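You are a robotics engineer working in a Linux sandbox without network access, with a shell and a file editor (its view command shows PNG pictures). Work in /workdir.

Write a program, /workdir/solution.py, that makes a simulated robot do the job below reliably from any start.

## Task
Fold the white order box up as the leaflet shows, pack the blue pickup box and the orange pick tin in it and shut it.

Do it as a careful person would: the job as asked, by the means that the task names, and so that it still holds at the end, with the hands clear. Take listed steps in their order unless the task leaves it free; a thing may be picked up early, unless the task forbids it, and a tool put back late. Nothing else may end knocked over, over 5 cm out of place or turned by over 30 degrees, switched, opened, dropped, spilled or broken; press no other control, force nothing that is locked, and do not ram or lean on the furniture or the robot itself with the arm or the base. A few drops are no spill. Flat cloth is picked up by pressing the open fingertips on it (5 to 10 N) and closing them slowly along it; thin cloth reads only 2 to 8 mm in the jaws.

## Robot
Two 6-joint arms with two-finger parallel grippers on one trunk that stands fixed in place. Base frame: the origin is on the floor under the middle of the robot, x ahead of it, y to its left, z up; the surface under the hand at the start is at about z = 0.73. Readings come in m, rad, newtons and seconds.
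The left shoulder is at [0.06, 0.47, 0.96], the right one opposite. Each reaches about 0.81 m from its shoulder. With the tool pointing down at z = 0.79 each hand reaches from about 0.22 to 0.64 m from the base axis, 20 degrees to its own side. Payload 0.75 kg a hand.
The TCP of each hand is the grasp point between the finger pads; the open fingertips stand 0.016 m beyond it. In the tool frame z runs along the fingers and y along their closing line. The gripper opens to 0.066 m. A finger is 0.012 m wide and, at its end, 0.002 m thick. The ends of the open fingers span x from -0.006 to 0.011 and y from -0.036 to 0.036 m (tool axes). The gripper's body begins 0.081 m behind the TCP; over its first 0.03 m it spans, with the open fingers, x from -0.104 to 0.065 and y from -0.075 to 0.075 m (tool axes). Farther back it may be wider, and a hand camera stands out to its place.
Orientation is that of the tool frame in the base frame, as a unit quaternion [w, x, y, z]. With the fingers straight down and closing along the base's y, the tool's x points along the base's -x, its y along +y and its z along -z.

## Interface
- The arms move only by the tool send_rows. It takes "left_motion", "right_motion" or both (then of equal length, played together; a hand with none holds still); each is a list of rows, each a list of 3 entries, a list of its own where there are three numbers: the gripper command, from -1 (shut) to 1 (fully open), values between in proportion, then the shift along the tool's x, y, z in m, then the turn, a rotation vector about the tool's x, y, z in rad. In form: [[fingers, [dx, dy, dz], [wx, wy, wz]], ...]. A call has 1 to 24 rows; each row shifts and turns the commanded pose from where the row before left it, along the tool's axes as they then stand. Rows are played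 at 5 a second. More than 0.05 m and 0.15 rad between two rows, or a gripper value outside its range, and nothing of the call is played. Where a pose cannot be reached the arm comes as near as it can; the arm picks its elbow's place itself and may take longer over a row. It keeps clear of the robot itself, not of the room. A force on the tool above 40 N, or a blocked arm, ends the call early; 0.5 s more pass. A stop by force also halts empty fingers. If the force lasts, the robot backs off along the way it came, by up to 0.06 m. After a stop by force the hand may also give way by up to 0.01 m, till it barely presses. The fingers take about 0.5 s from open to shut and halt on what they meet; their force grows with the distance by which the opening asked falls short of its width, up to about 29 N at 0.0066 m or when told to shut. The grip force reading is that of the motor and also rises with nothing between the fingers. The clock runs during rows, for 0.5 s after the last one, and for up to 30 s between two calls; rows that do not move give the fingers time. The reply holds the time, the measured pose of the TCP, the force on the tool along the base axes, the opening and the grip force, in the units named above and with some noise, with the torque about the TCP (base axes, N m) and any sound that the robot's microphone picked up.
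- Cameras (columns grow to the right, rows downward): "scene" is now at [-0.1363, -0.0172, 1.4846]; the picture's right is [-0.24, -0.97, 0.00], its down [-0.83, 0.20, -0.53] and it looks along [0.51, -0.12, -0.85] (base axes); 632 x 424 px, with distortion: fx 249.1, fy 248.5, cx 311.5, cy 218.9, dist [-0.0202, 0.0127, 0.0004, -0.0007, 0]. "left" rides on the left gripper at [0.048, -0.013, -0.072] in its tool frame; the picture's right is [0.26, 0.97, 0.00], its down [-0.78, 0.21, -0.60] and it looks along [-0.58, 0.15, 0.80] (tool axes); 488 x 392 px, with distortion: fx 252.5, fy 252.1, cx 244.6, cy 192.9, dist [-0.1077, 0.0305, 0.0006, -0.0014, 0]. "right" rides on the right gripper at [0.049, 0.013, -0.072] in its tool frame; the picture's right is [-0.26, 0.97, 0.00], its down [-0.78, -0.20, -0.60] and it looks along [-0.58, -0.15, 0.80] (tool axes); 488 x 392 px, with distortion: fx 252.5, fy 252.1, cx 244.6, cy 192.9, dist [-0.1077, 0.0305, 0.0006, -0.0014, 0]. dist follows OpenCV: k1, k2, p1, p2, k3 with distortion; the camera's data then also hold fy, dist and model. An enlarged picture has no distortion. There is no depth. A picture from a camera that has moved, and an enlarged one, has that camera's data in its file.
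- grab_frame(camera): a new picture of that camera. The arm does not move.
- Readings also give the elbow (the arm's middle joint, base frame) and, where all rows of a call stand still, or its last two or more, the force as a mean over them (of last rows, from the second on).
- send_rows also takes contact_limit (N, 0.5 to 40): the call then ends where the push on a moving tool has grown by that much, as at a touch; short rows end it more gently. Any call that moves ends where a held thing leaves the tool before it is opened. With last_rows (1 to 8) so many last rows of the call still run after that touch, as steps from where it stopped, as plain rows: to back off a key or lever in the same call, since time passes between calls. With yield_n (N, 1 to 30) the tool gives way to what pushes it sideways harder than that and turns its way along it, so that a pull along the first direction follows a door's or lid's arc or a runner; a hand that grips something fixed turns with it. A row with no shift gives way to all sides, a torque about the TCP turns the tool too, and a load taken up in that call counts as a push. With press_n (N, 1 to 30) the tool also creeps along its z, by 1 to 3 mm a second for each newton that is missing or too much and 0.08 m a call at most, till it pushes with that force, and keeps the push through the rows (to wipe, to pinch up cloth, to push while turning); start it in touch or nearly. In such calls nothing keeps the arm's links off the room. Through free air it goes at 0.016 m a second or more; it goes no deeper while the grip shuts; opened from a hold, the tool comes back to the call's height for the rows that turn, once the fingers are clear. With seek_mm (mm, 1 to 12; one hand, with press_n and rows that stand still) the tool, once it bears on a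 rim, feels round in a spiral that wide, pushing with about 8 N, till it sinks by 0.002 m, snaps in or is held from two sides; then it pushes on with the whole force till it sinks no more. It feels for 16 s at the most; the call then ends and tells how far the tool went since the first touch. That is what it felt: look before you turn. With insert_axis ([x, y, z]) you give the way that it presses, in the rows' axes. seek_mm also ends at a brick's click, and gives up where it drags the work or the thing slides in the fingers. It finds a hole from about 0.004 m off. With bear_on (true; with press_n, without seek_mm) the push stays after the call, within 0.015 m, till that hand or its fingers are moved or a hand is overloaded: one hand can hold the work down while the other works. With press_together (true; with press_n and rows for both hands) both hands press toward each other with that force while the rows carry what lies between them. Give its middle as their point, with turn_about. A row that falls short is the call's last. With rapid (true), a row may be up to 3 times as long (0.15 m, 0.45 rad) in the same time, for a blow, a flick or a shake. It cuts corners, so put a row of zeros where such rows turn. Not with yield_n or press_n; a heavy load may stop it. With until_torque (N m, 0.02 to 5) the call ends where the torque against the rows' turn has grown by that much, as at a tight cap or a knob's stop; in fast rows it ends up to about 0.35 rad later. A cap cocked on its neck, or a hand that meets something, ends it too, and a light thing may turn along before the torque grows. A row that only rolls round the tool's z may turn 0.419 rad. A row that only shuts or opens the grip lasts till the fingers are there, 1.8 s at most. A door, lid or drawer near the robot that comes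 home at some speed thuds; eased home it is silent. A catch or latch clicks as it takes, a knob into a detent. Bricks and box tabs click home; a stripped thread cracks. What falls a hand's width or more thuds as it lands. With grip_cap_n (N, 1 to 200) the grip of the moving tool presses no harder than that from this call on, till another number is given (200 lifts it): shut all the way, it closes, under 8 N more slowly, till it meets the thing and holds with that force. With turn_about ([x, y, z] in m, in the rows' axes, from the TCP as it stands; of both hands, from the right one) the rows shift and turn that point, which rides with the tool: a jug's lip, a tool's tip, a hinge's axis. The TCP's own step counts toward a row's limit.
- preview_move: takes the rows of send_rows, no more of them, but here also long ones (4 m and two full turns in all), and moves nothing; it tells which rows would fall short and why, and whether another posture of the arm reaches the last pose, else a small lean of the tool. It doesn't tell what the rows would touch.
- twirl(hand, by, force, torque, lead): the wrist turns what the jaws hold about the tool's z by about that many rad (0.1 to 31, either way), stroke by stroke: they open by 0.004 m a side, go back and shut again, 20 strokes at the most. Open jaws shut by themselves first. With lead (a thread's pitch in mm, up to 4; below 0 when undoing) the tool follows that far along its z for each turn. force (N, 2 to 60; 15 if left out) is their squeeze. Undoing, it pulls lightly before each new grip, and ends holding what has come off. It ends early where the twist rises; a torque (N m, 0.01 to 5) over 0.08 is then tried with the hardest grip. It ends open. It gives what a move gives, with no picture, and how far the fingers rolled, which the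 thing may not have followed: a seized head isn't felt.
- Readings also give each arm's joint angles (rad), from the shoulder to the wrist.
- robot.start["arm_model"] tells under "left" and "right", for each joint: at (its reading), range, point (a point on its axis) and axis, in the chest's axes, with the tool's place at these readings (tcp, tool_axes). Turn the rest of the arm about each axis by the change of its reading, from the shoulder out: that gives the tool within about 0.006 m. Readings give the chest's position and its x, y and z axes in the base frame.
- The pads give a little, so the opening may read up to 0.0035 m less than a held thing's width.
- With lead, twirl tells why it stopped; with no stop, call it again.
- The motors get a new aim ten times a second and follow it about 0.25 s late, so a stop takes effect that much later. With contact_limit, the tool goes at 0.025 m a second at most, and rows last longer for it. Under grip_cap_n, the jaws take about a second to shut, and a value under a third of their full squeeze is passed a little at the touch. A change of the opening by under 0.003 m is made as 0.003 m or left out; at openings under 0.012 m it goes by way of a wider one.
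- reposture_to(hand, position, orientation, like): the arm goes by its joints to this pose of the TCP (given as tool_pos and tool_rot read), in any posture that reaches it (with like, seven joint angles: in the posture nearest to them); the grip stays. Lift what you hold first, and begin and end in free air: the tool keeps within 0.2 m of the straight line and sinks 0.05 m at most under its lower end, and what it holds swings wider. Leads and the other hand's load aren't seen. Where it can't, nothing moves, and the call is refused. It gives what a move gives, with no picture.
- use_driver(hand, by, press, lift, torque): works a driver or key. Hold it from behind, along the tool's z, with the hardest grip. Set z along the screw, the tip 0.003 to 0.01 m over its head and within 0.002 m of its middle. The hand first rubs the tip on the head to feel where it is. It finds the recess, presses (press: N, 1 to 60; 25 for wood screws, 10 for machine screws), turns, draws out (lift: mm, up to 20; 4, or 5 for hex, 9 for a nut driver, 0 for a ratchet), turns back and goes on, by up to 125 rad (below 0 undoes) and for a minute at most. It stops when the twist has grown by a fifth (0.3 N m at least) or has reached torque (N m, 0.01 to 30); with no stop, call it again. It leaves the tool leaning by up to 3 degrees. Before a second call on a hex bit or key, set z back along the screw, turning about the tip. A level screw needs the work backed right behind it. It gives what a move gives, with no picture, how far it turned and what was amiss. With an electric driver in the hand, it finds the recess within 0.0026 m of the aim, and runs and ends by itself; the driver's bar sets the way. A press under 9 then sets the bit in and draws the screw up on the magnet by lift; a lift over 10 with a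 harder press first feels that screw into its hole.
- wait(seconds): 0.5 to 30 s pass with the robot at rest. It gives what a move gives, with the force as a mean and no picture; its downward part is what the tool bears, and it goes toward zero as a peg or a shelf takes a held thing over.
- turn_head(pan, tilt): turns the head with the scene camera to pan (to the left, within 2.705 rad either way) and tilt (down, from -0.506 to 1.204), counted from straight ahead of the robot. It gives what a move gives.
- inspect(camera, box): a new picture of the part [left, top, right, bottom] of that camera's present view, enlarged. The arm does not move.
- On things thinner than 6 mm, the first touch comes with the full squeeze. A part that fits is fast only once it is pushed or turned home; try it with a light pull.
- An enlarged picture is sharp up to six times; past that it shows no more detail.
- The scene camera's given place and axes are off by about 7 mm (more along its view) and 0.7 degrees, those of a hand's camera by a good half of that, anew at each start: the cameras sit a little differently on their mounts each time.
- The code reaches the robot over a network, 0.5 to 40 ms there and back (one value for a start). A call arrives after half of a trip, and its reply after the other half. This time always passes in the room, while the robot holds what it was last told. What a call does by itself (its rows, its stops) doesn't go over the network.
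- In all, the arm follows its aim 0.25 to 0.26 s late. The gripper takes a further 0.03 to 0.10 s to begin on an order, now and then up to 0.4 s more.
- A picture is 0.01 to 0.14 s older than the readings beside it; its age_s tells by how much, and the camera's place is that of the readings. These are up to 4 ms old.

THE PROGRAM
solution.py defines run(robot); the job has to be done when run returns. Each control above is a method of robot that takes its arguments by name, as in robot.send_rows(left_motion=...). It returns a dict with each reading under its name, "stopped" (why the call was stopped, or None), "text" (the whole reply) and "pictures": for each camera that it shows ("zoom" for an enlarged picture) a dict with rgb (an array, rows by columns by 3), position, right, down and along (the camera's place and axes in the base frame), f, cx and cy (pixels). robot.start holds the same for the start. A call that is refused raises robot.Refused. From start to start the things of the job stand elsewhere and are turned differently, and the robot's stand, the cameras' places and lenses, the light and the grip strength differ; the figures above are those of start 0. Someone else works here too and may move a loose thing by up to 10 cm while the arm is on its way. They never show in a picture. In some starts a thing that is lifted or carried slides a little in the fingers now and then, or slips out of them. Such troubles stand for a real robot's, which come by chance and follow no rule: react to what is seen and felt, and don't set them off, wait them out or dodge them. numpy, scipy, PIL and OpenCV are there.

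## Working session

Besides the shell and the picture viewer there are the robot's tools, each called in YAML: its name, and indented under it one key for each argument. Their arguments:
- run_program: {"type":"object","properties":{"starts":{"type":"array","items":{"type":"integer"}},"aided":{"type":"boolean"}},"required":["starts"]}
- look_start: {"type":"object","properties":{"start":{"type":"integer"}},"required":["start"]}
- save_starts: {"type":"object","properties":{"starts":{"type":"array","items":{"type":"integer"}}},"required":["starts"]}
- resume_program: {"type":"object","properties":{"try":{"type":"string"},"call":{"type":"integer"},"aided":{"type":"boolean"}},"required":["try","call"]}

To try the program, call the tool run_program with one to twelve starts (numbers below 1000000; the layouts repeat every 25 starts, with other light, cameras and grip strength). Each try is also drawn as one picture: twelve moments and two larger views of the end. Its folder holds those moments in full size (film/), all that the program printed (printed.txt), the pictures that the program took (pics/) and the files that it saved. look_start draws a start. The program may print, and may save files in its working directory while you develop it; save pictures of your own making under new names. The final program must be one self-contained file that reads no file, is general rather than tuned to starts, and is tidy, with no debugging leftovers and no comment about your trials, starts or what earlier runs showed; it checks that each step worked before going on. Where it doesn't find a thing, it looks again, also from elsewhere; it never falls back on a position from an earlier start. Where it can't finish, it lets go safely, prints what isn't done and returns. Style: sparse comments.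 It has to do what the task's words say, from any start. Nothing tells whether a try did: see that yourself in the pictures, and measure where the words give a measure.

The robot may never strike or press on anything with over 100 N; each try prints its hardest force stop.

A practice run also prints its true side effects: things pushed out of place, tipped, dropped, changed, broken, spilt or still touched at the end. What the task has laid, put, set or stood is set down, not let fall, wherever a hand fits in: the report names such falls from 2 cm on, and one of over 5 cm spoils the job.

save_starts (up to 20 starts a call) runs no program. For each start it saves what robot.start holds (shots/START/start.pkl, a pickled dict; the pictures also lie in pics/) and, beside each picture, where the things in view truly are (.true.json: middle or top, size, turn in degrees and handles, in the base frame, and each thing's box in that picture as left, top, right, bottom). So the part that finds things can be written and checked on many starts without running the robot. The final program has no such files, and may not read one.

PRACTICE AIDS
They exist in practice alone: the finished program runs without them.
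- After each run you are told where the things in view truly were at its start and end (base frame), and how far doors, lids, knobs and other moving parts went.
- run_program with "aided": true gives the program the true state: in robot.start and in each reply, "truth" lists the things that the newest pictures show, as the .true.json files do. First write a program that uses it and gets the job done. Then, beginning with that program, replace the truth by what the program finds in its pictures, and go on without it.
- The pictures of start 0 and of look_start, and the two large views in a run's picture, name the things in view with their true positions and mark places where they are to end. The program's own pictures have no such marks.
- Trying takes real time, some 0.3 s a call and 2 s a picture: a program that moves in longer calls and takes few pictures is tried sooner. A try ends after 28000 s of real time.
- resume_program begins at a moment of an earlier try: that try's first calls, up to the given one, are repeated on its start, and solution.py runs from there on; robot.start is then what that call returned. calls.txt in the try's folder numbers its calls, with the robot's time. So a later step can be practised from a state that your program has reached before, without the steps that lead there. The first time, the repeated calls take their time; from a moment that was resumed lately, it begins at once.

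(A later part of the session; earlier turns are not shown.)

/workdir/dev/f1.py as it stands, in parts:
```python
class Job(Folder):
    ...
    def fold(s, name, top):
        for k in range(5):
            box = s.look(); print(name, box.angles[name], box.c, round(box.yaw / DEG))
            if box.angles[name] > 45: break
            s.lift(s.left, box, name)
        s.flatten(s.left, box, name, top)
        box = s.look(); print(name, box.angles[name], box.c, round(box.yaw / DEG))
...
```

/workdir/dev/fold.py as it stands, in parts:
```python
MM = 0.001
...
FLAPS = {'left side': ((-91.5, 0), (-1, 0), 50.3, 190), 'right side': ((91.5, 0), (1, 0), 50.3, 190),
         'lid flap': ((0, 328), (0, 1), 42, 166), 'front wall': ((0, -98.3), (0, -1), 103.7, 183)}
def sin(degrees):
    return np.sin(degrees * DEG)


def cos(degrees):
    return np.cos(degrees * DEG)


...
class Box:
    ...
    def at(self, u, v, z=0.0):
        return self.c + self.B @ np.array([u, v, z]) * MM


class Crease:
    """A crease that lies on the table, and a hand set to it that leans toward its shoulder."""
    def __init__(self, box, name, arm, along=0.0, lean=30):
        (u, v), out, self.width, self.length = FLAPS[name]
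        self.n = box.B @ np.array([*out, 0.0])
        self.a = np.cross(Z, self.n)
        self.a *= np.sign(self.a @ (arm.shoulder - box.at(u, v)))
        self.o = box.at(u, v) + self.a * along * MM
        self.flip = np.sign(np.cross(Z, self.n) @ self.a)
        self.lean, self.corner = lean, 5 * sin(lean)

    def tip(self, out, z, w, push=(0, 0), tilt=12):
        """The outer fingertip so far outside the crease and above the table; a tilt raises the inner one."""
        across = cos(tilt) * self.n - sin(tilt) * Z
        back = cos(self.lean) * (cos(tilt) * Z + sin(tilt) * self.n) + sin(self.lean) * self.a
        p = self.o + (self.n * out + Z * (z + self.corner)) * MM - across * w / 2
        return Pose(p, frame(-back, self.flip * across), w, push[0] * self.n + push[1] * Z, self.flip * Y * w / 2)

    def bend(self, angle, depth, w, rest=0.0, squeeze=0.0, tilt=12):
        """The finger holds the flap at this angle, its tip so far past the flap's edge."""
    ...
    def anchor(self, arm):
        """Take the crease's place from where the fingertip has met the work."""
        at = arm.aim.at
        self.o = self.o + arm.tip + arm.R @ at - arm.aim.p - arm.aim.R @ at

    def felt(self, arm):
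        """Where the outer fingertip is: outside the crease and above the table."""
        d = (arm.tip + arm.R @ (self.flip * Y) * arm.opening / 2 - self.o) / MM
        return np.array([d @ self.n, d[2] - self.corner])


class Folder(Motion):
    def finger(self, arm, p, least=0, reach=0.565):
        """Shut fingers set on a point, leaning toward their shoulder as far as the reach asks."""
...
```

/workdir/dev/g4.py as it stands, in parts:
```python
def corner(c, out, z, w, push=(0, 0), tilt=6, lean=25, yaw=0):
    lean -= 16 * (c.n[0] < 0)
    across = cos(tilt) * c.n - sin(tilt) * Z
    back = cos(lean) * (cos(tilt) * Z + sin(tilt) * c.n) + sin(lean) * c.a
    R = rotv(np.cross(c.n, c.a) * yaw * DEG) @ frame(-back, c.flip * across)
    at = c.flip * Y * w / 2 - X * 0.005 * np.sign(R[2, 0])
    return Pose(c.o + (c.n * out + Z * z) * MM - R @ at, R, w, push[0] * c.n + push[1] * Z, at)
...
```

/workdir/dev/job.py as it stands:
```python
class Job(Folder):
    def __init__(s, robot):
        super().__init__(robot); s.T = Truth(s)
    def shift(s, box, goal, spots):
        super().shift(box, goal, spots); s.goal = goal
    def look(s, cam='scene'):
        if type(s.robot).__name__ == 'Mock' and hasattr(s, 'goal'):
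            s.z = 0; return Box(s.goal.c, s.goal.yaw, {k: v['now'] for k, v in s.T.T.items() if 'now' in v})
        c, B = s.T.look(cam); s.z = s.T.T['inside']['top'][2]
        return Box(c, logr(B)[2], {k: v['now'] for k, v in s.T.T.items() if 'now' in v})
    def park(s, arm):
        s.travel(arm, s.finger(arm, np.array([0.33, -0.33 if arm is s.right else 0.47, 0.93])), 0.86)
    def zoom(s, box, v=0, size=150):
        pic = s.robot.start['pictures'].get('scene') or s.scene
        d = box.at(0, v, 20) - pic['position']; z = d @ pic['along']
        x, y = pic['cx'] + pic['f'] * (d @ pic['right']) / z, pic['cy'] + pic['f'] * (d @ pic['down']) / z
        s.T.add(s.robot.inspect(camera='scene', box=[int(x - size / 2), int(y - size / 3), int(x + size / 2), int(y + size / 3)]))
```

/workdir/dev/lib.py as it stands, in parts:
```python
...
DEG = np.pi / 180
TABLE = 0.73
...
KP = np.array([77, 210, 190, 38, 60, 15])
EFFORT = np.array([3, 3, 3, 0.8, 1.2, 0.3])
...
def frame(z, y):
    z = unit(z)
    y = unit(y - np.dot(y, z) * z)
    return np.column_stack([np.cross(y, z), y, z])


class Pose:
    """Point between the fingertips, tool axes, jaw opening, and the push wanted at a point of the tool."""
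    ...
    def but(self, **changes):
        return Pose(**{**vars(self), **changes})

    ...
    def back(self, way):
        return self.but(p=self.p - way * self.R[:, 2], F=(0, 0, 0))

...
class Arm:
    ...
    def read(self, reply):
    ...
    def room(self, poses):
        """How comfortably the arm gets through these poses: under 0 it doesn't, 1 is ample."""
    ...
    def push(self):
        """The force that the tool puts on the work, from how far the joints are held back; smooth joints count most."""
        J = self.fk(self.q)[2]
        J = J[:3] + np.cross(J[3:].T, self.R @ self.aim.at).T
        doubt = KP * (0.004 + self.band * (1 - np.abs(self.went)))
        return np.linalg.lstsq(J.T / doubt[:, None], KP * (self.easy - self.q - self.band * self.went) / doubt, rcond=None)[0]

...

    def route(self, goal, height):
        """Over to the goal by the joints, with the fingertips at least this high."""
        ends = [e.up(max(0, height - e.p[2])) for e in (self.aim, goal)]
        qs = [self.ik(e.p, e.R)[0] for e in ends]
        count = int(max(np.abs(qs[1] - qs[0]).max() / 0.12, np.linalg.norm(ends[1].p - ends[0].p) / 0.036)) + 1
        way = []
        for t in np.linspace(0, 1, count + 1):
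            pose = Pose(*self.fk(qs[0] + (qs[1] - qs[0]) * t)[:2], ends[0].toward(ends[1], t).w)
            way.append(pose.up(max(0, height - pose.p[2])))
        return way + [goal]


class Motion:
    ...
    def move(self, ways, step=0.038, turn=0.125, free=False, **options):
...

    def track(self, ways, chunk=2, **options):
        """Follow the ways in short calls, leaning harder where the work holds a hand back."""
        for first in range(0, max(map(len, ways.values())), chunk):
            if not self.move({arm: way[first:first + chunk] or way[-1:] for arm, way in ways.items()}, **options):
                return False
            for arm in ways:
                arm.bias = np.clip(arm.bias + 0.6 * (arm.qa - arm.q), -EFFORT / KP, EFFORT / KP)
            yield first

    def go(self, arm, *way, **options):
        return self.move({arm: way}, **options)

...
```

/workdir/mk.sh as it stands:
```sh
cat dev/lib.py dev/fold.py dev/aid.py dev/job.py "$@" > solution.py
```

View /workdir/v/m.png

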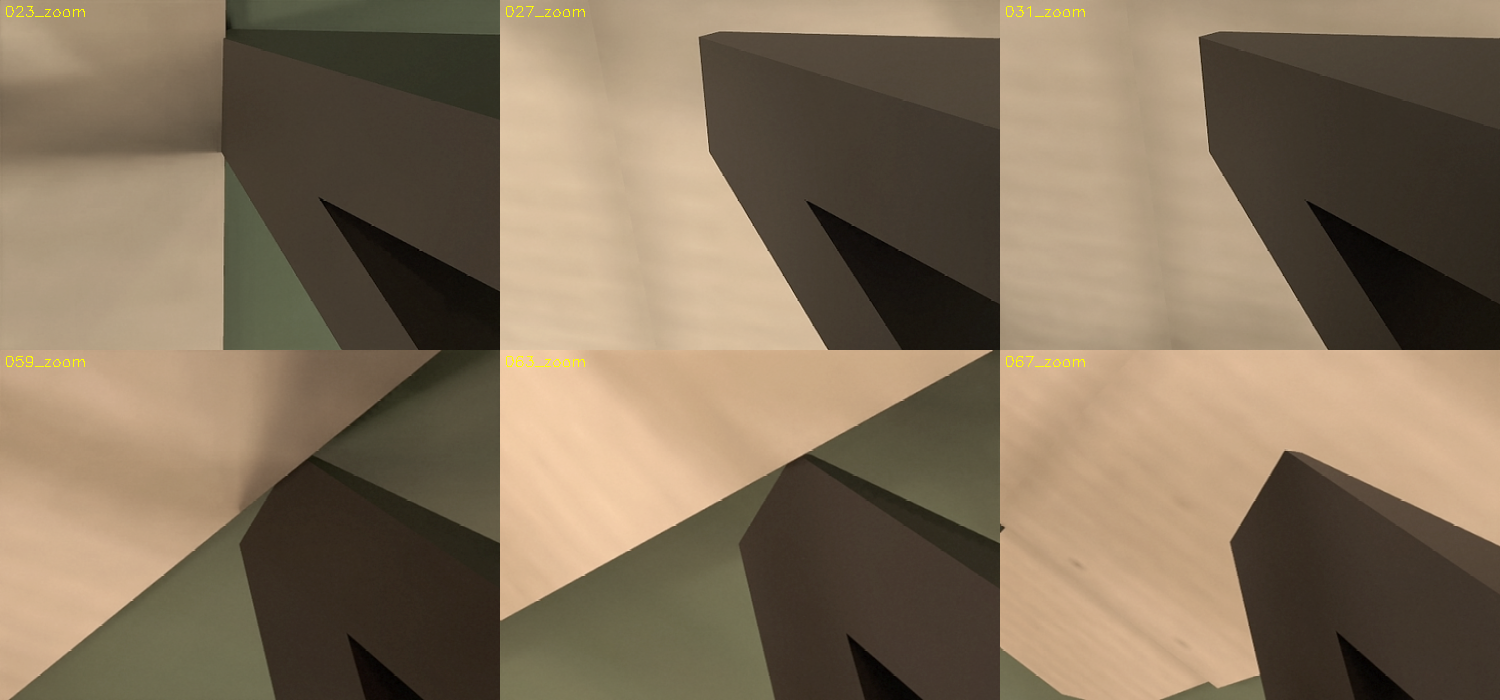

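```bash
cd /workdir
cat dev/g2.py
cat > dev/g5.py <<'E'
def pry(j, name, arm, other, along):
    """other pins the opposite flap; arm lifts the edge of the named one"""
    box = j.look()
    opposite = 'left side' if name == 'right side' else 'right side'
    c = Crease(box, name, arm, along, 22)
    rest = box.angles[name]
    W, w, L = 50.3, 0.05, 183
    def say(tag):
        b = j.look(); F = arm.push()
        print(tag, f"pinned {b.angles[opposite]} lifted {b.angles[name]} at {c.felt(arm).round(1)} F{np.round([F @ c.n, F @ c.a, F[2]], 1)}", b.c[:2], j.z, round(b.yaw / DEG), [b.angles.get(k) for k in ('back wall', 'lid', 'left lid wing', 'right lid wing')])
    hold = j.finger(other, box.at(-120 * np.sign(c.n[0]), along * arm.side, 3), 22)
    def both(way, **k): return j.move({arm: way, other: [hold.but(F=-16 * Z - 0.6 * p.F * [1, 1, 0]) for p in way]}, **k)
    j.move({arm: arm.route(c.tip(W + 10, 30, w), TABLE + 0.09), other: other.route(hold.up(0.03), TABLE + 0.09)}, free=True)
    j.move({arm: [c.tip(W + 10, 12, w)], other: [hold.up(0.012)]}, free=True, step=0.008)
    j.move({arm: [c.tip(W + 10, 0, w), c.tip(W + 10, 0, w, (0, -5))], other: [hold, hold.but(F=-16 * Z)]}, step=0.005)
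    N = 10 if rest < 4 else 6
    edge = W * cos(rest) - W * sin(rest) * 0.3
    both([c.tip(edge + 5, 0, w, (-3, -4)), c.tip(edge, 0, w, (-6, -4)), c.tip(edge, 0, w, (-N, -4))]); say('in')
    c.anchor(arm)
    def up(t):
        f = 1.2 * (t > 0)
        return c.tip((L + edge) * cos(t) - L, (L + edge) * sin(t), w, (-N * cos(t) - f * sin(t), f * cos(t) - N * sin(t)))
    for ts in ((1.5, 4, 7, 10), (15, 20), (25, 30), (35,)):
        both([up(t) for t in ts]); say(ts[-1])
    both([up(t) for t in (28, 21, 14)]); say('back')
    both([up(14).but(F=0 * Z), up(14).but(F=0 * Z, p=up(14).p + 0.02 * c.n)])
    j.move({arm: [arm.aim.up(0.04)], other: [hold, hold.up(0.1)]})
    b = j.look(); print('rest', b.angles[opposite], b.angles[name], b.c[:2], round(b.yaw / DEG))
def run(robot):
    j = Job(robot); box = j.look()
    spots = ([(0, 230), (30, 170), (40, 120)], [(0, -170), (-40, -170), (0, -125)])
    j.shift(box, Box((0.41, 0.09), 10 * DEG), spots)
    pry(j, 'left side', j.right, j.left, 0)
    pry(j, 'right side', j.left, j.right, 0)
E
sh mk.sh dev/g5.py; for n in 10 2; do python mock.py $n | grep -E "UNR|TOO|Err|Fail"; done
```

```text
import pickle
LOG = []
def side(j, name, arm, other, u):
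    box = j.look()
    c = Crease(box, name, arm, 20)
    def say(tag):
        b = j.look(); F = arm.push()
        LOG.append(dict(tag=tag, ang=b.angles[name], **{a.name: dict(q=a.q, easy=a.easy, band=a.band, went=a.went, at=a.aim.at, F=a.force, M=a.torque) for a in j.arms}))
        print(tag, f"{b.angles[name]} {c.felt(arm).round(1)} F{np.round([F @ c.n, F @ c.a, F[2]], 1)} hold {((other.tip - hold.p) * 1000).round()} {other.push().round()}", b.c[:2], j.z, round(b.yaw / DEG))
    hold = j.finger(other, box.at(u, 20 * other.side, 3), 22)
    def both(way, **k): return j.move({arm: way, other: [hold.but(F=-22 * Z - 0.45 * p.F * [1, 1, 0]) for p in way]}, **k)
    W, w = 50.3, 0.05
    j.move({arm: arm.route(c.tip(W + 8, 30, w), TABLE + 0.09), other: other.route(hold.up(0.03), TABLE + 0.09)}, free=True); say('over')
    j.move({arm: [c.tip(W + 8, 12, w)], other: [hold.up(0.012)]}, free=True, step=0.008); say('hover')
    j.move({arm: [c.tip(W + 8, 0, w), c.tip(W + 8, 0, w, (0, -5))], other: [hold, hold.but(F=-22 * Z)]}, step=0.005); say('down')
    both([c.tip(W + 4, 0, w, (-3, -4)), c.tip(W, 0, w, (-6, -4)), c.tip(W, 0, w, (-9, -4))]); say('slide')
    c.anchor(arm)
    both([c.tip(W, 0, w, (-15, -2))]); say('squeeze')
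    c.anchor(arm)
    for t in (5, 10, 15, 22, 30, 40):
        both([c.bend(t, 0, w, squeeze=15)]); say(t)
        if c.felt(arm)[0] < 25: break
    both([c.bend(30, 0, w, 15, squeeze=8), c.bend(15, 0, w, 15), c.tip(W + 10, 10, w)]); say('free')
    rest = j.T[name]
    if rest > 4:
        w = 0.032
        both([c.tip(W + 8, 1, w), c.bend(rest, 15, w, rest)], step=0.005); say('under')
        angles = np.linspace(rest + 8, 158, 16)
        way = [c.bend(t, 15, w, rest, 6 * cos(min(t, 90))) for t in angles]
        for k in range(0, 16, 2):
            both(way[k:k + 2]); say(round(angles[k + 1]))
            arm.bias = np.clip(arm.bias + 0.6 * (arm.qa - arm.q), -EFFORT / KP, EFFORT / KP)
        j.zoom(box)
        arm.bias = arm.bias * 0
        both([c.bend(t, 15, w, 86) for t in np.linspace(150, 80, 6)] + [c.tip(14, 70, w)]); say('end')
    j.move({arm: [arm.aim.up(0.03)], other: [hold, hold.up(0.09)]}); say('off')
def run(robot):
    j = Job(robot); box = j.look()
    j.shift(box, Box((0.40, 0.11), 0), ([(0, 230), (30, 170), (40, 120)], [(0, -170), (-40, -170), (0, -125)]))
    try:
        side(j, 'left side', j.right, j.left, 35)
        side(j, 'right side', j.left, j.right, -45)
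    finally: pickle.dump(LOG, open('log.pkl', 'wb'))
UNREACH right 17 [0.279 0.041 0.714] reach 0.502 plate -0.010 [ 1.2  0.9  1.4 -0.   0.6  0. ]
UNREACH right 24 [0.279 0.041 0.714] reach 0.502 plate -0.010 [1.2 0.9 1.4 0.  0.6 0. ]
UNREACH right 17 [0.279 0.041 0.714] reach 0.502 plate -0.011 [ 1.2  0.9  1.4 -0.   0.6  0. ]
UNREACH right 24 [0.278 0.041 0.714] reach 0.502 plate -0.011 [1.2 0.9 1.4 0.  0.6 0. ]
```

```bash
cd /workdir; sed -i 's/Box((0.41, 0.09), 10 \* DEG)/Box((0.42, 0.09), 12 * DEG)/' dev/g5.py; sh mk.sh dev/g5.py; for n in 10; do python mock.py $n | grep -E "UNR|TOO|Err|Fail"; done
```

```text
(no output)
```

run_program:
  starts: [10]
  aided: true

```text
start 10: the program ran to its end; ended at 43 s after 67 calls; force stops 0; side effects: none; picture: runs/034_start10/film.png
truly, at the start (base frame, m): white order box middle [0.447, 0.113, 0.731], turned 2.0 degrees; blue pickup box middle [0.499, -0.257, 0.749], turned -179.0 degrees; white order box inside top [0.447, 0.115, 0.733], turned 2.0 degrees; orange pick tin middle [0.501, -0.17, 0.747], turned 173.0 degrees; white order box left side middle [0.33, 0.109, 0.731], turned to 0.0 degrees (shut 90.0, open 0.0); white order box inner wall middle [0.453, -0.065, 0.731], turned to 0.0 degrees (shut 90.0, open 0.0); order board middle [0.5, -0.215, 0.734], turned 178.0 degrees; white order box wall top middle [0.452, -0.037, 0.731], turned to -0.0 degrees (shut 90.0, open 0.0); white order box left front ear middle [0.335, -0.013, 0.731], turned to -0.0 degrees (shut 90.0, open 0.0); white order box left back ear middle [0.326, 0.23, 0.731], turned to 0.0 degrees (shut 90.0, open 0.0); white order box front wall middle [0.451, -0.009, 0.731], turned to -0.0 degrees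 (shut 90.0, open 0.0); white order box back wall middle [0.443, 0.235, 0.731], turned to -0.0 degrees (shut 90.0, open 0.0); white order box right front ear middle [0.568, -0.005, 0.731], turned to -0.0 degrees (shut 90.0, open 0.0); white order box left lid wing middle [0.332, 0.351, 0.731], turned to 0.0 degrees (shut 90.0, open 0.0); white order box right side middle [0.564, 0.117, 0.731], turned to 0.0 degrees (shut 90.0, open 0.0); white order box lid middle [0.438, 0.351, 0.731], turned to 0.0 degrees (shut 90.0, open 0.0)
truly, at the end (base frame, m): white order box middle [0.417, 0.088, 0.732], turned 8.0 degrees; blue pickup box middle [0.499, -0.257, 0.749], turned -179.0 degrees; white order box inside top [0.417, 0.089, 0.733], turned 8.0 degrees; orange pick tin middle [0.501, -0.17, 0.747], turned 173.0 degrees; white order box left side middle [0.302, 0.071, 0.735], turned to 8.0 degrees (shut 90.0, open 0.0); white order box right side middle [0.532, 0.105, 0.737], turned to 12.0 degrees (shut 90.0, open 0.0); white order box right back ear middle [0.514, 0.224, 0.737], turned to 0.2 degrees (shut 90.0, open 0.0); white order box left front ear middle [0.32, -0.05, 0.735], turned to 0.1 degrees (shut 90.0, open 0.0); white order box left back ear middle [0.285, 0.191, 0.735], turned to 0.1 degrees (shut 90.0, open 0.0); white order box right front ear middle [0.55, -0.017, 0.737], turned to 0.0 degrees (shut 90.0, open 0.0); white order box front wall middle [0.435, -0.033, 0.732], turned to 0.8 degrees (shut 90.0, open 0.0); order box leaflet middle [0.756, 0.132, 0.863], turned -100.0 degrees; white order box back wall middle [0.4, 0.208, 0.732], turned to -0.0 degrees (shut 90.0, open 0.0); white order box wall top middle [0.439, -0.061, 0.732],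 turned to -0.0 degrees (shut 90.0, open 0.0); white order box inner wall middle [0.443, -0.088, 0.733], turned to 0.0 degrees (shut 90.0, open 0.0); white order box right lid wing middle [0.488, 0.342, 0.732], turned to 1.4 degrees (shut 90.0, open 0.0)
truly, parts that move: white order box left side turns from 90 (shut) to 0 (open) degrees: 0 at the start, 0 to 30.7 on the way, 8 at the end; white order box inner wall turns from 90 (shut) to 0 (open) degrees: 0 at the start, 0 to 0 on the way, 0 at the end; white order box wall top turns from 90 (shut) to 0 (open) degrees: -0 at the start, -0 to -0 on the way, -0 at the end; white order box left front ear turns from 90 (shut) to 0 (open) degrees: -0 at the start, -0 to 0.1 on the way, 0.1 at the end; white order box left back ear turns from 90 (shut) to 0 (open) degrees: 0 at the start, 0 to 0.1 on the way, 0.1 at the end; white order box front wall turns from 90 (shut) to 0 (open) degrees: -0 at the start, -0 to 2.6 on the way, 0.8 at the end; white order box back wall turns from 90 (shut) to 0 (open) degrees: -0 at the start, -0 to 9.5 on the way, -0 at the end; white order box right front ear turns from 90 (shut) to 0 (open) degrees: -0 at the start, -0 to -0 on the way, 0 at the end
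in pinned -0.0 lifted -0.0 at [52.4  0.9] F[-9.4  1.  -0. ] [0.415 0.09 ] 0.733 8 [0.0, -0.0, 0.0, 0.0]
10 pinned 8.6 lifted 2.4 at [47.9 37. ] F[-6.3  5.1  3.6] [0.417 0.09 ] 0.747 8 [2.7, -0.0, 0.0, 0.8]
20 pinned 18.3 lifted 4.7 at [37.  77.6] F[-6.9  4.6  1.3] [0.421 0.09 ] 0.762 8 [5.4, -0.0, 0.0, 1.5]
30 pinned 27.6 lifted 5.2 at [ 21.2 113.1] F[-7.6  2.3 -1.2] [0.427 0.091] 0.776 8 [8.3, -0.0, 0.0, 2.3]
35 pinned 31.3 lifted 5.7 at [ 13.  126.5] F[-0.9 13.5 20.6] [0.43  0.091] 0.781 9 [9.5, -0.0, 0.0, 2.7]
back pinned 13.1 lifted 4.6 at [43.4 56.9] F[-9.7 -0.2 -1.7] [0.418 0.09 ] 0.754 8 [2.9, -0.0, 0.0, 2.6]
rest 8.3 1.2 [0.416 0.089] 8
in pinned -0.0 lifted 8.3 at [47.8 -0.4] F[-7.2  1.2 -3.2] [0.417 0.089] 0.733 8 [0.0, -0.0, 0.0, 1.4]
10 pinned 7.9 lifted 17.1 at [42.3 39.5] F[-5.6  0.1 -0.4] [0.416 0.089] 0.746 8 [2.5, -0.0, 0.0, 1.4]
20 pinned 16.6 lifted 20.1 at [31.4 76.4] F[-6.5  1.3 -0.1] [0.412 0.089] 0.76 8 [4.9, -0.0, 0.0, 1.4]
30 pinned 26.0 lifted 20.8 at [ 14.6 111.5] F[-5.3  0.3 -1. ] [0.406 0.088] 0.774 8 [7.7, -0.0, 2.2, 1.4]
35 pinned 30.7 lifted 22.1 at [  3.3 128.3] F[-6.2  1.7 -0.8] [0.403 0.087] 0.781 8 [9.3, -0.0, 2.7, 1.4]
back pinned 12.2 lifted 20.7 at [36.2 55.6] F[-4.  -0.9 -1.2] [0.414 0.089] 0.752 8 [2.7, -0.0, 2.7, 1.4]
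rest 8.0 12.0 [0.417 0.089] 8
```

```bash
cd /workdir
cat > dev/steps.py <<'E'
class Sides(Folder):
    def hold(self, arm, p, press=17, lean=22):
        """Bring shut fingers over a point; gives the pose that presses on it."""
        return self.finger(arm, p, lean).but(F=-press * Z)

    def against(self, arm, way, other, hold, **options):
        """Move one hand while the other holds the work against its push."""
        return self.move({arm: way, other: [hold.but(F=hold.F - 0.6 * p.F * [1, 1, 0]) for p in way]}, **options)

    def engage(self, arm, c, rest, w, other, hold, push):
        """Pin the blank with one hand; slide a fingertip of the other along the table to the flap's edge."""
        edge = c.width * (cos(rest) - 0.3 * sin(rest))
        away = c.width + 10
        self.move({arm: arm.route(c.tip(away, 30, w), TABLE + 0.09), other: other.route(hold.up(0.03), TABLE + 0.09)}, free=True)
        self.move({arm: [c.tip(away, 12, w)], other: [hold.up(0.012)]}, free=True, step=0.008)
        self.move({arm: [c.tip(away, 0, w), c.tip(away, 0, w, (0, -5))], other: [hold.up(0), hold]}, step=0.005)
        self.against(arm, [c.tip(edge + 5, 0, w, (-3, -4)), c.tip(edge, 0, w, (-6, -4)), c.tip(edge, 0, w, (-push, -4))], other, hold)
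        self.note('engaged', c, arm)
        c.anchor(arm)
        return edge

    def pry(self, box, name, arm, other):
        """Break in the opposite crease: its flap is pinned and the blank is lifted by this flap's edge."""
        c, w, rest = Crease(box, name, arm, 0, 22), 0.05, box.angles[name]
        hold = self.hold(other, box.at(-120 * np.sign(FLAPS[name][0][0]), 0, 3))
        push = 10 if rest < 4 else 6
        span = 183 + self.engage(arm, c, rest, w, other, hold, push)
        lift = lambda t: c.tip(span * cos(t) - 183, span * sin(t), w, (-push * cos(t) - 1.2 * sin(t), 1.2 * cos(t) - push * sin(t)))
        self.against(arm, [lift(t) for t in (1.5, 4, 7, 11, 16, 21, 26, 31, 36, 37)], other, hold)
        self.note('pried', c, arm)
        self.against(arm, [lift(t) for t in (30, 22, 14, 8, 4)], other, hold)
        self.against(arm, [c.tip(c.width, 15, w), c.tip(c.width + 15, 15, w)], other, hold)
        self.move({arm: [arm.aim.up(0.06)], other: [hold.up(0), hold.up(0.08)]})

    def sweep(self, box, name, arm, other, top=160):
        """Fold a side in, far enough over for it to spring back upright."""
        c, w, rest = Crease(box, name, arm, 20), 0.036, box.angles[name]
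        hold = self.hold(other, box.at(-35 * np.sign(FLAPS[name][0][0]), 20 * other.side, 3))
        self.engage(arm, c, rest, w, other, hold, 7)
        for pair in np.reshape(np.r_[rest + 6, rest + 14, np.linspace(rest + 24, top, 12), top, top], (-1, 2)):
            way = [c.bend(t, min(15, c.width * sin(rest) + 0.3 * (t - rest)), w, rest, 8 * cos(min(1.2 * t, 90))) for t in pair]
            self.against(arm, way, other, hold)
            arm.lean_in()
            self.note(round(pair[1]), c, arm)
        arm.bias = np.zeros(6)
        self.against(arm, [c.bend(t, 15, w, 86) for t in np.linspace(top - 10, 80, 6)] + [c.tip(14, 75, w)], other, hold)
        self.move({arm: [arm.aim.up(0.02)], other: [hold.up(0), hold.up(0.09)]})
E
python - <<'E'
s=open('/workdir/dev/lib.py').read()
s=s.replace("""    def route(self, goal""","""    def lean_in(self):
        \"\"\"Push harder where the work holds the hand back.\"\"\"
        self.bias = np.clip(self.bias + 0.6 * (self.qa - self.q), -EFFORT / KP, EFFORT / KP)

    def route(self, goal""")
i=s.index("    def track(self"); k=s.index("    def go(self")
s=s[:i]+s[k:]
open('/workdir/dev/lib.py','w').write(s)
s=open('/workdir/dev/fold.py').read()
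s=s.replace("self.width, self.length = FLAPS[name]\n","self.width, self.length = FLAPS[name]\n        self.name = name\n")
open('/workdir/dev/fold.py','w').write(s)
s=open('/workdir/dev/job.py').read()
s=s.replace("class Job(Folder):","class Job(Sides):")
s+="""    def note(s, tag, c=None, arm=None, *names):
        b = s.look(); t = ''
        if c: F = arm.push(); t = f"{c.name} {b.angles[c.name]} at {c.felt(arm).round().astype(int)} F{np.round([F @ c.n, F @ c.a, F[2]]).astype(int)}"
        print(tag, t, *[b.angles.get(n) for n in names], (b.c[:2] * 1000).round().astype(int), round(s.z * 1000 - 733), round(b.yaw / DEG))
        return b
"""
open('/workdir/dev/job.py','w').write(s)
E
echo 'cat dev/lib.py dev/fold.py dev/steps.py dev/aid.py dev/job.py "$@" > solution.py' > mk.sh
cat > dev/g6.py <<'E'
def run(robot):
    j = Job(robot); box = j.look()
    spots = ([(0, 230), (30, 170), (40, 120)], [(0, -170), (-40, -170), (0, -125)])
    j.shift(box, Box((0.42, 0.09), 12 * DEG), spots)
    S = lambda: j.note('rest', None, None, 'left side', 'right side')
    j.pry(j.look(), 'left side', j.right, j.left)
    j.pry(S(), 'right side', j.left, j.right)
    j.sweep(S(), 'right side', j.left, j.right)
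    j.sweep(S(), 'left side', j.right, j.left)
    S()
E
sh mk.sh dev/g6.py; python mock.py 10 | grep -E "UNR|TOO|Err|Fail"
```

```text
(no output)
```

run_program:
  starts: [10]
  aided: true

```text
start 10: the program ran to its end; ended at 81 s after 122 calls; force stops 0; side effects: none; picture: runs/035_start10/film.png
truly, at the start (base frame, m): white order box middle [0.447, 0.113, 0.731], turned 2.0 degrees; blue pickup box middle [0.499, -0.257, 0.749], turned -179.0 degrees; white order box inside top [0.447, 0.115, 0.733], turned 2.0 degrees; orange pick tin middle [0.501, -0.17, 0.747], turned 173.0 degrees; white order box left side middle [0.33, 0.109, 0.731], turned to 0.0 degrees (shut 90.0, open 0.0); white order box inner wall middle [0.453, -0.065, 0.731], turned to 0.0 degrees (shut 90.0, open 0.0); order board middle [0.5, -0.215, 0.734], turned 178.0 degrees; white order box wall top middle [0.452, -0.037, 0.731], turned to -0.0 degrees (shut 90.0, open 0.0); white order box left front ear middle [0.335, -0.013, 0.731], turned to -0.0 degrees (shut 90.0, open 0.0); white order box left back ear middle [0.326, 0.23, 0.731], turned to 0.0 degrees (shut 90.0, open 0.0); white order box front wall middle [0.451, -0.009, 0.731], turned to -0.0 degrees (shut 90.0, open 0.0); white order box back wall middle [0.443, 0.235, 0.731], turned to -0.0 degrees (shut 90.0, open 0.0); white order box right front ear middle [0.568, -0.005, 0.731], turned to -0.0 degrees (shut 90.0, open 0.0); white order box left lid wing middle [0.332, 0.351, 0.731], turned to 0.0 degrees (shut 90.0, open 0.0); white order box right side middle [0.564, 0.117, 0.731], turned to 0.0 degrees (shut 90.0, open 0.0); white order box lid middle [0.438, 0.351, 0.731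], turned to 0.0 degrees (shut 90.0, open 0.0)
truly, at the end (base frame, m): white order box middle [0.422, 0.095, 0.732], turned 9.0 degrees; blue pickup box middle [0.499, -0.257, 0.749], turned -179.0 degrees; white order box inside top [0.422, 0.097, 0.733], turned 9.0 degrees; orange pick tin middle [0.501, -0.17, 0.747], turned 173.0 degrees; white order box left side middle [0.327, 0.08, 0.756], turned to 79.9 degrees (shut 90.0, open 0.0); white order box right side middle [0.518, 0.111, 0.756], turned to 76.0 degrees (shut 90.0, open 0.0); white order box left front ear middle [0.334, -0.04, 0.754], turned to -24.8 degrees (shut 90.0, open 0.0); white order box right back ear middle [0.5, 0.231, 0.756], turned to -1.6 degrees (shut 90.0, open 0.0); white order box back wall middle [0.403, 0.216, 0.732], turned to 0.1 degrees (shut 90.0, open 0.0); white order box front wall middle [0.441, -0.025, 0.732], turned to 0.1 degrees (shut 90.0, open 0.0); white order box left back ear middle [0.297, 0.196, 0.754], turned to -24.8 degrees (shut 90.0, open 0.0); white order box right front ear middle [0.539, -0.01, 0.756], turned to -1.6 degrees (shut 90.0, open 0.0); white order box wall top middle [0.446, -0.053, 0.732], turned to -0.0 degrees (shut 90.0, open 0.0); white order box inner wall middle [0.45, -0.08, 0.732], turned to 0.0 degrees (shut 90.0, open 0.0); white order box lid middle [0.384, 0.331, 0.732], turned to -0.1 degrees (shut 90.0, open 0.0); white order box right lid wing middle [0.489, 0.351, 0.732], turned to 1.4 degrees (shut 90.0, open 0.0)
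truly, parts that move: white order box left side turns from 90 (shut) to 0 (open) degrees: 0 at the start, 0 to 152 on the way, 79.9 at the end; white order box inner wall turns from 90 (shut) to 0 (open) degrees: 0 at the start, 0 to 0 on the way, 0 at the end; white order box wall top turns from 90 (shut) to 0 (open) degrees: -0 at the start, -0 to -0 on the way, -0 at the end; white order box left front ear turns from 90 (shut) to 0 (open) degrees: -0 at the start, -45.3 to 0.1 on the way, -24.8 at the end; white order box left back ear turns from 90 (shut) to 0 (open) degrees: 0 at the start, -45.3 to 0.1 on the way, -24.8 at the end; white order box front wall turns from 90 (shut) to 0 (open) degrees: -0 at the start, -0 to 1.8 on the way, 0.1 at the end; white order box back wall turns from 90 (shut) to 0 (open) degrees: -0 at the start, -0 to 10.5 on the way, 0.1 at the end; white order box right front ear turns from 90 (shut) to 0 (open) degrees: -0 at the start, -13.4 to 0.1 on the way, -1.6 at the end
engaged left side -0.0 at [53  1] F[-10   1   0] [418  91] 0 8
pried left side 6.0 at [  7 135] F[-10  -2 -10] [434  93] 51 8
rest  0.9 9.5 [419  91] 0 8
engaged right side 9.5 at [47  0] F[-4 -2 -5] [419  92] 0 8
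pried right side 24.7 at [ -3 134] F[-5  0 -1] [404  89] 50 8
rest  8.8 13.5 [419  92] 0 8
engaged right side 12.9 at [46 -1] F[-6 -2 -6] [420  93] 0 8
28 right side 23.9 at [41  9] F[-6 -2 -2] [419  93] 0 8
49 right side 42.4 at [32 22] F[-4 -3 -2] [418  93] 0 9
71 right side 65.7 at [16 35] F[-3 -3 -1] [417  93] 0 9
93 right side 86.3 at [ 0 38] F[-5 -4 -4] [417  93] 0 9
115 right side 116.5 at [-19  33] F[-4 -3 -5] [417  93] 0 9
138 right side 134.6 at [-28  27] F[-2 -3 -8] [417  93] 0 9
160 right side 137.3 at [-26  23] F[  0  -4 -14] [417  93] 0 9
160 right side 141.3 at [-27  21] F[ -1  -3 -16] [417  93] 0 9
rest  8.8 76.2 [417  93] 0 9
engaged left side 8.7 at [52  2] F[-8 -1 -5] [417  93] 0 9
23 left side 13.4 at [47  4] F[-6  3  5] [417  93] 0 9
44 left side 26.2 at [44 14] F[-5  6  8] [418  93] 0 9
67 left side 65.4 at [18 35] F[-2  8  8] [420  96] 0 9
91 left side 98.4 at [-8 44] F[-2  7  4] [420  96] 0 9
114 left side 115.7 at [-21  40] F[-3  4 -1] [420  96] 0 9
137 left side 135.0 at [-25  24] F[-3  1 -3] [420  96] 0 9
160 left side 143.8 at [-30  20] F[ -7  -8 -14] [421  97] 0 9
160 left side 151.6 at [-33  16] F[ -8  -8 -14] [421  98] 0 9
rest  79.9 76.0 [422  97] 0 9
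```

```bash
cd /workdir
python - <<'E'
s=open('/workdir/dev/steps.py').read()
s=s.replace("top=160","top=137").replace("np.linspace(rest + 24, top, 12), top, top]","np.linspace(rest + 24, top, 11), top]")
s=s.replace("[c.bend(t, 15, w, 86) for t in np.linspace(top - 10, 80, 6)] + [c.tip(14, 75, w)]","[c.bend(t, 15, w, 75) for t in np.linspace(top - 10, 68, 5)] + [c.tip(26, 70, w)]")
s=s.replace("            self.note(round(pair[1]), c, arm)\n","        self.note('swept', c, arm)\n")
i=s.index("    def pry("); k=s.index("    def sweep(")
s=s[:i]+'''    def pry(self, c, rest, inside, arm, other, hold, push):
        """Break in a crease that lies this far inside the flap's own, by lifting the blank at the flap's edge."""
        w = 0.05
        span = inside + self.engage(arm, c, rest, w, other, hold, push)
        need = 270 / span
        lift = lambda t: c.tip(span * cos(t) - inside, span * sin(t), w, (-push * cos(t) - need * sin(t), need * cos(t) - push * sin(t)))
        self.against(arm, [lift(t) for t in (1.5, 4, 7, 11, 16, 21, 26, 31, 36, 37)], other, hold)
        self.note('pried', c, arm, 'wall top', 'inner wall')
        self.against(arm, [lift(t) for t in (30, 22, 14, 8, 4)], other, hold)
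        self.against(arm, [c.tip(c.width, 15, w), c.tip(c.width + 15, 15, w)], other, hold)
        self.move({arm: [arm.aim.up(0.06)], other: [hold.up(0), hold.up(0.08)]})

    def pry_side(self, box, name, arm, other):
        rest = box.angles[name]
        hold = self.hold(other, box.at(-120 * np.sign(FLAPS[name][0][0]), 0, 3))
        self.pry(Crease(box, name, arm, 0, 22), rest, 183, arm, other, hold, 10 if rest < 4 else 6)

'''+s[k:]+'''
    def ear(self, box, s, e, arm, lean=36, top=148):
        """The way of a shut hand that takes an ear round; s and e tell its corner."""
        slope = box.angles['left side' if s < 0 else 'right side']
        R = frame(box.B @ [0, -e * sin(lean), -cos(lean)], box.B @ X * e)
        edges = np.array([[0.344 * x, 0.445 * y, -1] for x in (-1, 1) for y in (-1, 1)]) @ R.T @ box.B
        corners = np.array([[5 * x, 2 * y, 0] for x in (-1, 1) for y in (-1, 1)]) @ R.T @ box.B

        def pose(angle, load=1.0):
            tilt = slope + 9 * cos(angle) * load
            up, inward = np.array([s * cos(tilt), 0, sin(tilt)]), np.array([-s * sin(tilt), 0, cos(tilt)])
            along, ahead = cos(angle) * e * Y + sin(angle) * inward, cos(angle) * inward - sin(angle) * e * Y
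            rim = corners + edges * ((20 - corners @ up) / (edges @ up))[:, None]
            p = [91.5 * s, 91.4 if e > 0 else -95, 1.5] + 28 * up + 37 * along - ahead * (1.5 + (np.r_[corners, rim] @ ahead).max())
            return Pose(box.at(*p), R, 0.0, box.B @ ahead * 1.4 * load)
        return [pose(-22, 0)] + [pose(t) for t in np.linspace(10, top, 10)] + [pose(top)] * 2, [pose(120, 0.5), pose(85, 0), pose(60, 0)]

    def ears(self, box, e, arm, other):
        hold = self.hold(other, box.at(0, -30 * e, 3), 14, 15)
        for s in (1, -1):
            way, back = self.ear(box, s, e, arm)
            name = ('left ' if s < 0 else 'right ') + ('back' if e > 0 else 'front') + ' ear'
            if s > 0:
                self.move({arm: arm.route(way[0].up(0.05), TABLE + 0.09), other: other.route(hold.up(0.012), TABLE + 0.09)}, free=True)
                self.move({arm: way[:1], other: [hold.up(0), hold]}, step=0.015)
            else:
                self.go(arm, *arm.route(way[0], TABLE + 0.085))
            self.go(arm, *way)
            self.note('round', None, None, name, name.split()[0] + ' side')
            self.go(arm, *back, back[-1].up(0.055))
            self.note('rest', None, None, name, name.split()[0] + ' side')
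        self.go(other, hold.up(0), hold.up(0.09))

    def roll(self, box, arm, other):
        """Stand the front wall up and roll its inner wall over the ears."""
        c = Crease(box, 'front wall', arm, 0, 20)
        hold = self.hold(other, box.at(0, 40, 3), 17, 18)

        def lead(out, z, tilt, w, push=(0, 0)):
            """The leading fingertip at this place; the other trails it."""
            pose = c.tip(out + w * cos(tilt), z - w * sin(tilt), w * MM, push, tilt)
            return pose.but(at=-pose.at)

        def over(angle, r, tilt, w, need=6):
            return lead(-3 - 4 * min(angle / 135, 1) - r * sin(angle) + 2 * cos(angle), 53 + r * cos(angle) + 2 * sin(angle), tilt, w,
                        (-need * cos(angle), -need * sin(angle)))
        self.move({arm: arm.route(lead(122, 14, 45, 0), TABLE + 0.09), other: other.route(hold.up(0.012), TABLE + 0.09)}, free=True)
        self.move({arm: [lead(122, 3, 45, 0), lead(122, 3, 45, 0, (0, -3))], other: [hold.up(0), hold]}, step=0.005)
        names = 'wall top', 'inner wall', 'left side', 'right side', 'left front ear', 'right front ear'
        arc = lambda t, r: lead(r * cos(t), r * sin(t) + 1.5, 45, 0, (-2.8 * sin(t), 2.8 * cos(t)))
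        for tag, way in (('under', [lead(108, 3, 45, 0), lead(99, 4, 45, 0, (-3, 0))]), (30, [arc(10, 95), arc(20, 90), arc(30, 86)]), (60, [arc(45, 84), arc(60, 84)]), (90, [arc(75, 84), arc(90, 84)]),
                         (25, [over(10, 31, 45, 20), over(25, 31, 45, 40)]), (55, [over(40, 32, 45, 48), over(55, 32, 42, 48)]), (90, [over(72, 32, 35, 48), over(90, 32, 26, 46)]),
                         (120, [over(105, 32, 18, 43), over(120, 32, 12, 39)]), (150, [over(135, 32, 6, 33), over(150, 32, 2, 27)]), (180, [over(165, 33, 0, 18), over(180, 34, 0, 8, 0), over(180, 34, 0, 0, 0), over(180, 34, 0, 0, 0)])):
            self.against(arm, way, other, hold)
            self.note(tag, c, arm, *names); print('   ', round(arm.opening * 1000, 1), self.reply.get('sound'))
            if tag in (90, 120, 180): self.zoom(box, -60, 110)
        self.against(arm, [over(180, 34, 0, 24, 0).but(p=arm.aim.p)] * 2 + [arm.aim.but(w=0.024).up(0.06)], other, hold)
        self.go(other, hold.up(0), hold.up(0.09))
        self.note('rolled', c, arm, *names)
'''
open('/workdir/dev/steps.py','w').write(s)
s=open('/workdir/dev/job.py').read()
s=s.replace("{k: v['now'] for k, v in s.T.T.items() if 'now' in v})\n        c, B","{**{k: v['now'] for k, v in s.T.T.items() if 'now' in v}, **getattr(s, 'fake', {})})\n        c, B")
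s=s.replace("s.robot.start['pictures'].get('scene') or s.scene","s.robot.grab_frame(camera='scene')['pictures']['scene']")
open('/workdir/dev/job.py','w').write(s)
E
cat > dev/g7.py <<'E'
def run(robot):
    j = Job(robot); box = j.look()
    spots = ([(0, 230), (30, 170), (40, 120)], [(0, -170), (-40, -170), (0, -125)])
    j.shift(box, Box((0.41, 0.10), 5 * DEG), spots)
    S = lambda: j.note('rest', None, None, 'left side', 'right side')
    j.pry_side(j.look(), 'left side', j.right, j.left)
    j.pry_side(S(), 'right side', j.left, j.right)
    j.sweep(S(), 'right side', j.left, j.right)
    j.sweep(S(), 'left side', j.right, j.left)
    j.fake = {'left side': 75, 'right side': 75}
    j.ears(S(), 1, j.left, j.right)
    j.ears(S(), -1, j.right, j.left)
    box = S(); j.zoom(box)
    j.pry(Crease(box, 'front wall', j.right, 0, 10), 0, 0, j.right, j.left, j.hold(j.left, box.at(0, 0, 3), 17, 18), 8)
    j.roll(j.note('rest', None, None, 'front wall', 'wall top', 'inner wall'), j.right, j.left)
E
sh mk.sh dev/g7.py; python mock.py 10 | grep -E "UNR|TOO|Err|Fail"
```

```text
UNREACH right 6 [0.279 0.079 0.745] reach 0.511 plate -0.010 [ 1.2  0.9  1.3 -0.   0.5 -0.5]
UNREACH right 14 [0.278 0.059 0.71 ] reach 0.520 plate -0.011 [1.2 1.  1.3 0.  0.6 0. ]
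UNREACH right 18 [0.277 0.059 0.71 ] reach 0.520 plate -0.011 [1.2 1.  1.3 0.  0.6 0. ]
UNREACH right 35 [0.275 0.061 0.758] reach 0.469 plate -0.013 [ 1.2  0.8  1.6  0.3  0.3 -0.9]
UNREACH left 50 [0.249 0.2   0.757] reach 0.238 plate -0.032 [-0.7  0.4  2.5 -2.1  0.5  2.9]
UNREACH left 51 [0.249 0.2   0.757] reach 0.238 plate -0.032 [-0.7  0.4  2.5 -2.1  0.5  2.9]
UNREACH right 54 [ 0.557 -0.02   0.809] reach 0.606 plate 0.284 [ 0.6  1.3  0.2  0.6  1.3 -1.2]
UNREACH right 55 [ 0.554 -0.018  0.795] reach 0.606 plate 0.282 [ 0.6  1.4  0.2  0.6  1.3 -1.2]
UNREACH right 56 [ 0.553 -0.019  0.759] reach 0.606 plate 0.281 [ 0.6  1.4  0.2  0.6  1.2 -1.2]
```

```bash
cd /workdir; python - <<'E'
s=open('/workdir/dev/steps.py').read()
s=s.replace("            way, back = self.ear(box, s, e, arm)\n","""            way, back = max((self.ear(box, s, e, arm, lean) for lean in (20, 10, 30, 0, 38, 45, 50)), key=lambda ways: min(arm.room(ways[0]), 0.4))
""").replace("arm, lean=36, top=148","arm, lean, top=148")
open('/workdir/dev/steps.py','w').write(s)
E
sed -i 's/Box((0.41, 0.10), 5 \* DEG)/Box((0.42, 0.10), 8 * DEG)/' dev/g7.py; sh mk.sh dev/g7.py; python mock.py 10 | grep -E "UNR|TOO|Err|Fail"
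```

```text
UNREACH right 55 [ 0.544 -0.026  0.797] reach 0.606 plate 0.272 [ 0.6  1.3  0.2  0.5  1.3 -1.2]
UNREACH right 56 [ 0.543 -0.026  0.762] reach 0.606 plate 0.272 [ 0.6  1.4  0.2  0.5  1.3 -1.2]
```

```bash
cd /workdir; sed -i "s/    j.ears(S(), 1, j.left, j.right)/    j.shift(S(), Box((0.38, 0.10), -2 * DEG), ([(0, 200)], [(0, -175)]))\n    j.ears(S(), 1, j.left, j.right)/" dev/g7.py; sh mk.sh dev/g7.py; python mock.py 10 | grep -E "UNR|TOO|Err|Fail"
```

```text
(no output)
```

run_program:
  starts: [10]
  aided: true

```text
start 10: the program crashed; ended at 107 s after 133 calls; force stops 0; side effects: none; picture: runs/036_start10/film.png
truly, at the start (base frame, m): white order box middle [0.447, 0.113, 0.731], turned 2.0 degrees; blue pickup box middle [0.499, -0.257, 0.749], turned -179.0 degrees; white order box inside top [0.447, 0.115, 0.733], turned 2.0 degrees; orange pick tin middle [0.501, -0.17, 0.747], turned 173.0 degrees; white order box left side middle [0.33, 0.109, 0.731], turned to 0.0 degrees (shut 90.0, open 0.0); white order box inner wall middle [0.453, -0.065, 0.731], turned to 0.0 degrees (shut 90.0, open 0.0); order board middle [0.5, -0.215, 0.734], turned 178.0 degrees; white order box wall top middle [0.452, -0.037, 0.731], turned to -0.0 degrees (shut 90.0, open 0.0); white order box left front ear middle [0.335, -0.013, 0.731], turned to -0.0 degrees (shut 90.0, open 0.0); white order box left back ear middle [0.326, 0.23, 0.731], turned to 0.0 degrees (shut 90.0, open 0.0); white order box front wall middle [0.451, -0.009, 0.731], turned to -0.0 degrees (shut 90.0, open 0.0); white order box back wall middle [0.443, 0.235, 0.731], turned to -0.0 degrees (shut 90.0, open 0.0); white order box right front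 ear middle [0.568, -0.005, 0.731], turned to -0.0 degrees (shut 90.0, open 0.0); white order box left lid wing middle [0.332, 0.351, 0.731], turned to 0.0 degrees (shut 90.0, open 0.0); white order box right side middle [0.564, 0.117, 0.731], turned to 0.0 degrees (shut 90.0, open 0.0); white order box lid middle [0.438, 0.351, 0.731], turned to 0.0 degrees (shut 90.0, open 0.0)
truly, at the end (base frame, m): white order box middle [0.39, 0.095, 0.732], turned 1.0 degrees; blue pickup box middle [0.499, -0.257, 0.749], turned -179.0 degrees; white order box inside top [0.39, 0.096, 0.733], turned 1.0 degrees; orange pick tin middle [0.501, -0.17, 0.747], turned 173.0 degrees; white order box left back ear middle [0.313, 0.193, 0.765], turned to 76.8 degrees (shut 90.0, open 0.0); white order box left side middle [0.29, 0.093, 0.755], turned to 68.8 degrees (shut 90.0, open 0.0); white order box back wall middle [0.388, 0.217, 0.731], turned to -0.0 degrees (shut 90.0, open 0.0); white order box front wall middle [0.393, -0.027, 0.732], turned to 0.0 degrees (shut 90.0, open 0.0); white order box right side middle [0.494, 0.097, 0.753], turned to 60.6 degrees (shut 90.0, open 0.0); white order box left lid wing middle [0.279, 0.334, 0.732], turned to 1.4 degrees (shut 90.0, open 0.0); white order box left front ear middle [0.292, -0.03, 0.755], turned to -0.9 degrees (shut 90.0, open 0.0); white order box wall top middle [0.393, -0.055, 0.732], turned to -0.0 degrees (shut 90.0, open 0.0); white order box right front ear middle [0.497, -0.026, 0.753], turned to -0.6 degrees (shut 90.0, open 0.0); white order box lid middle [0.385, 0.333, 0.731], turned to 0.0 degrees (shut 90.0, open 0.0); white order box right back ear middle [0.468, 0.197, 0.767], turned to 74.8 degrees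 (shut 90.0, open 0.0); white order box inner wall middle [0.394, -0.083, 0.732], turned to 0.0 degrees (shut 90.0, open 0.0)
truly, parts that move: white order box left side turns from 90 (shut) to 0 (open) degrees: 0 at the start, 0 to 136.8 on the way, 68.8 at the end; white order box inner wall turns from 90 (shut) to 0 (open) degrees: 0 at the start, 0 to 0 on the way, 0 at the end; white order box wall top turns from 90 (shut) to 0 (open) degrees: -0 at the start, -0 to -0 on the way, -0 at the end; white order box left front ear turns from 90 (shut) to 0 (open) degrees: -0 at the start, -3.8 to 0.1 on the way, -0.9 at the end; white order box left back ear turns from 90 (shut) to 0 (open) degrees: 0 at the start, -3.7 to 146.7 on the way, 76.8 at the end; white order box front wall turns from 90 (shut) to 0 (open) degrees: -0 at the start, -0 to 1.8 on the way, 0 at the end; white order box back wall turns from 90 (shut) to 0 (open) degrees: -0 at the start, -0 to 10 on the way, -0 at the end; white order box right front ear turns from 90 (shut) to 0 (open) degrees: -0 at the start, -0.6 to 0.1 on the way, -0.6 at the end
engaged left side -0.0 at [51  1] F[-9  1 -1] [424 100] 0 6
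pried left side 6.9 at [  9 131] F[-11  -3 -10] -0.0 0.0 [439 101] 50 6
rest  0.9 9.1 [424  99] 0 6
engaged right side 9.0 at [47 -1] F[-4 -2 -6] [424 100] 0 6
pried right side 22.6 at [ -1 134] F[-5  0 -2] -0.0 0.0 [408  98] 50 6
rest  9.0 12.9 [424 100] 0 6
engaged right side 11.2 at [46 -1] F[-6 -1 -6] [425 101] 0 6
swept right side 134.5 at [-26  27] F[-2 -3 -9] [424 101] 0 7
rest  9.0 68.9 [423 101] 0 7
engaged left side 8.9 at [52  1] F[-9 -2 -5] [424 101] 0 7
swept left side 136.7 at [-26  25] F[-3  0 -5] [425 102] 0 7
rest  70.3 68.9 [426 102] 0 7
rest  70.3 68.9 [390  96] 0 1
round  146.2 60.6 [390  96] 0 1
rest  74.8 60.6 [390  96] 0 1
round  146.7 70.5 [390  96] 0 1
rest  76.8 68.8 [390  96] 0 1
rest  68.8 60.6 [390  96] 0 1
Traceback (most recent call last):
  File "solution.py", line 465, in run
    j.ears(S(), -1, j.right, j.left)
    ~~~~~~^^^^^^^^^^^^^^^^^^^^^^^^^^
  File "solution.py", line 373, in ears
    self.move({arm: arm.route(way[0].up(0.05), TABLE + 0.09), other: other.route(hold.up(0.012), TABLE + 0.09)}, free=True)
    ~~~~~~~~~^^^^^^^^^^^^^^^^^^^^^^^^^^^^^^^^^^^^^^^^^^^^^^^^^^^^^^^^^^^^^^^^^^^^^^^^^^^^^^^^^^^^^^^^^^^^^^^^^^^^^^^^^^^^^^
  File "solution.py", line 193, in move
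    raise Failed(text)
<run_path>.Failed: right hand would fall short: row 10 (row 10: joint 2 at its end (1 is at the shoulder); short by 0.011 m and 0.0 rad; no clear posture reaches the last pose from here; it does with the tool turned by [0.192, -0.175, -0.07] rad about the base axes)
```

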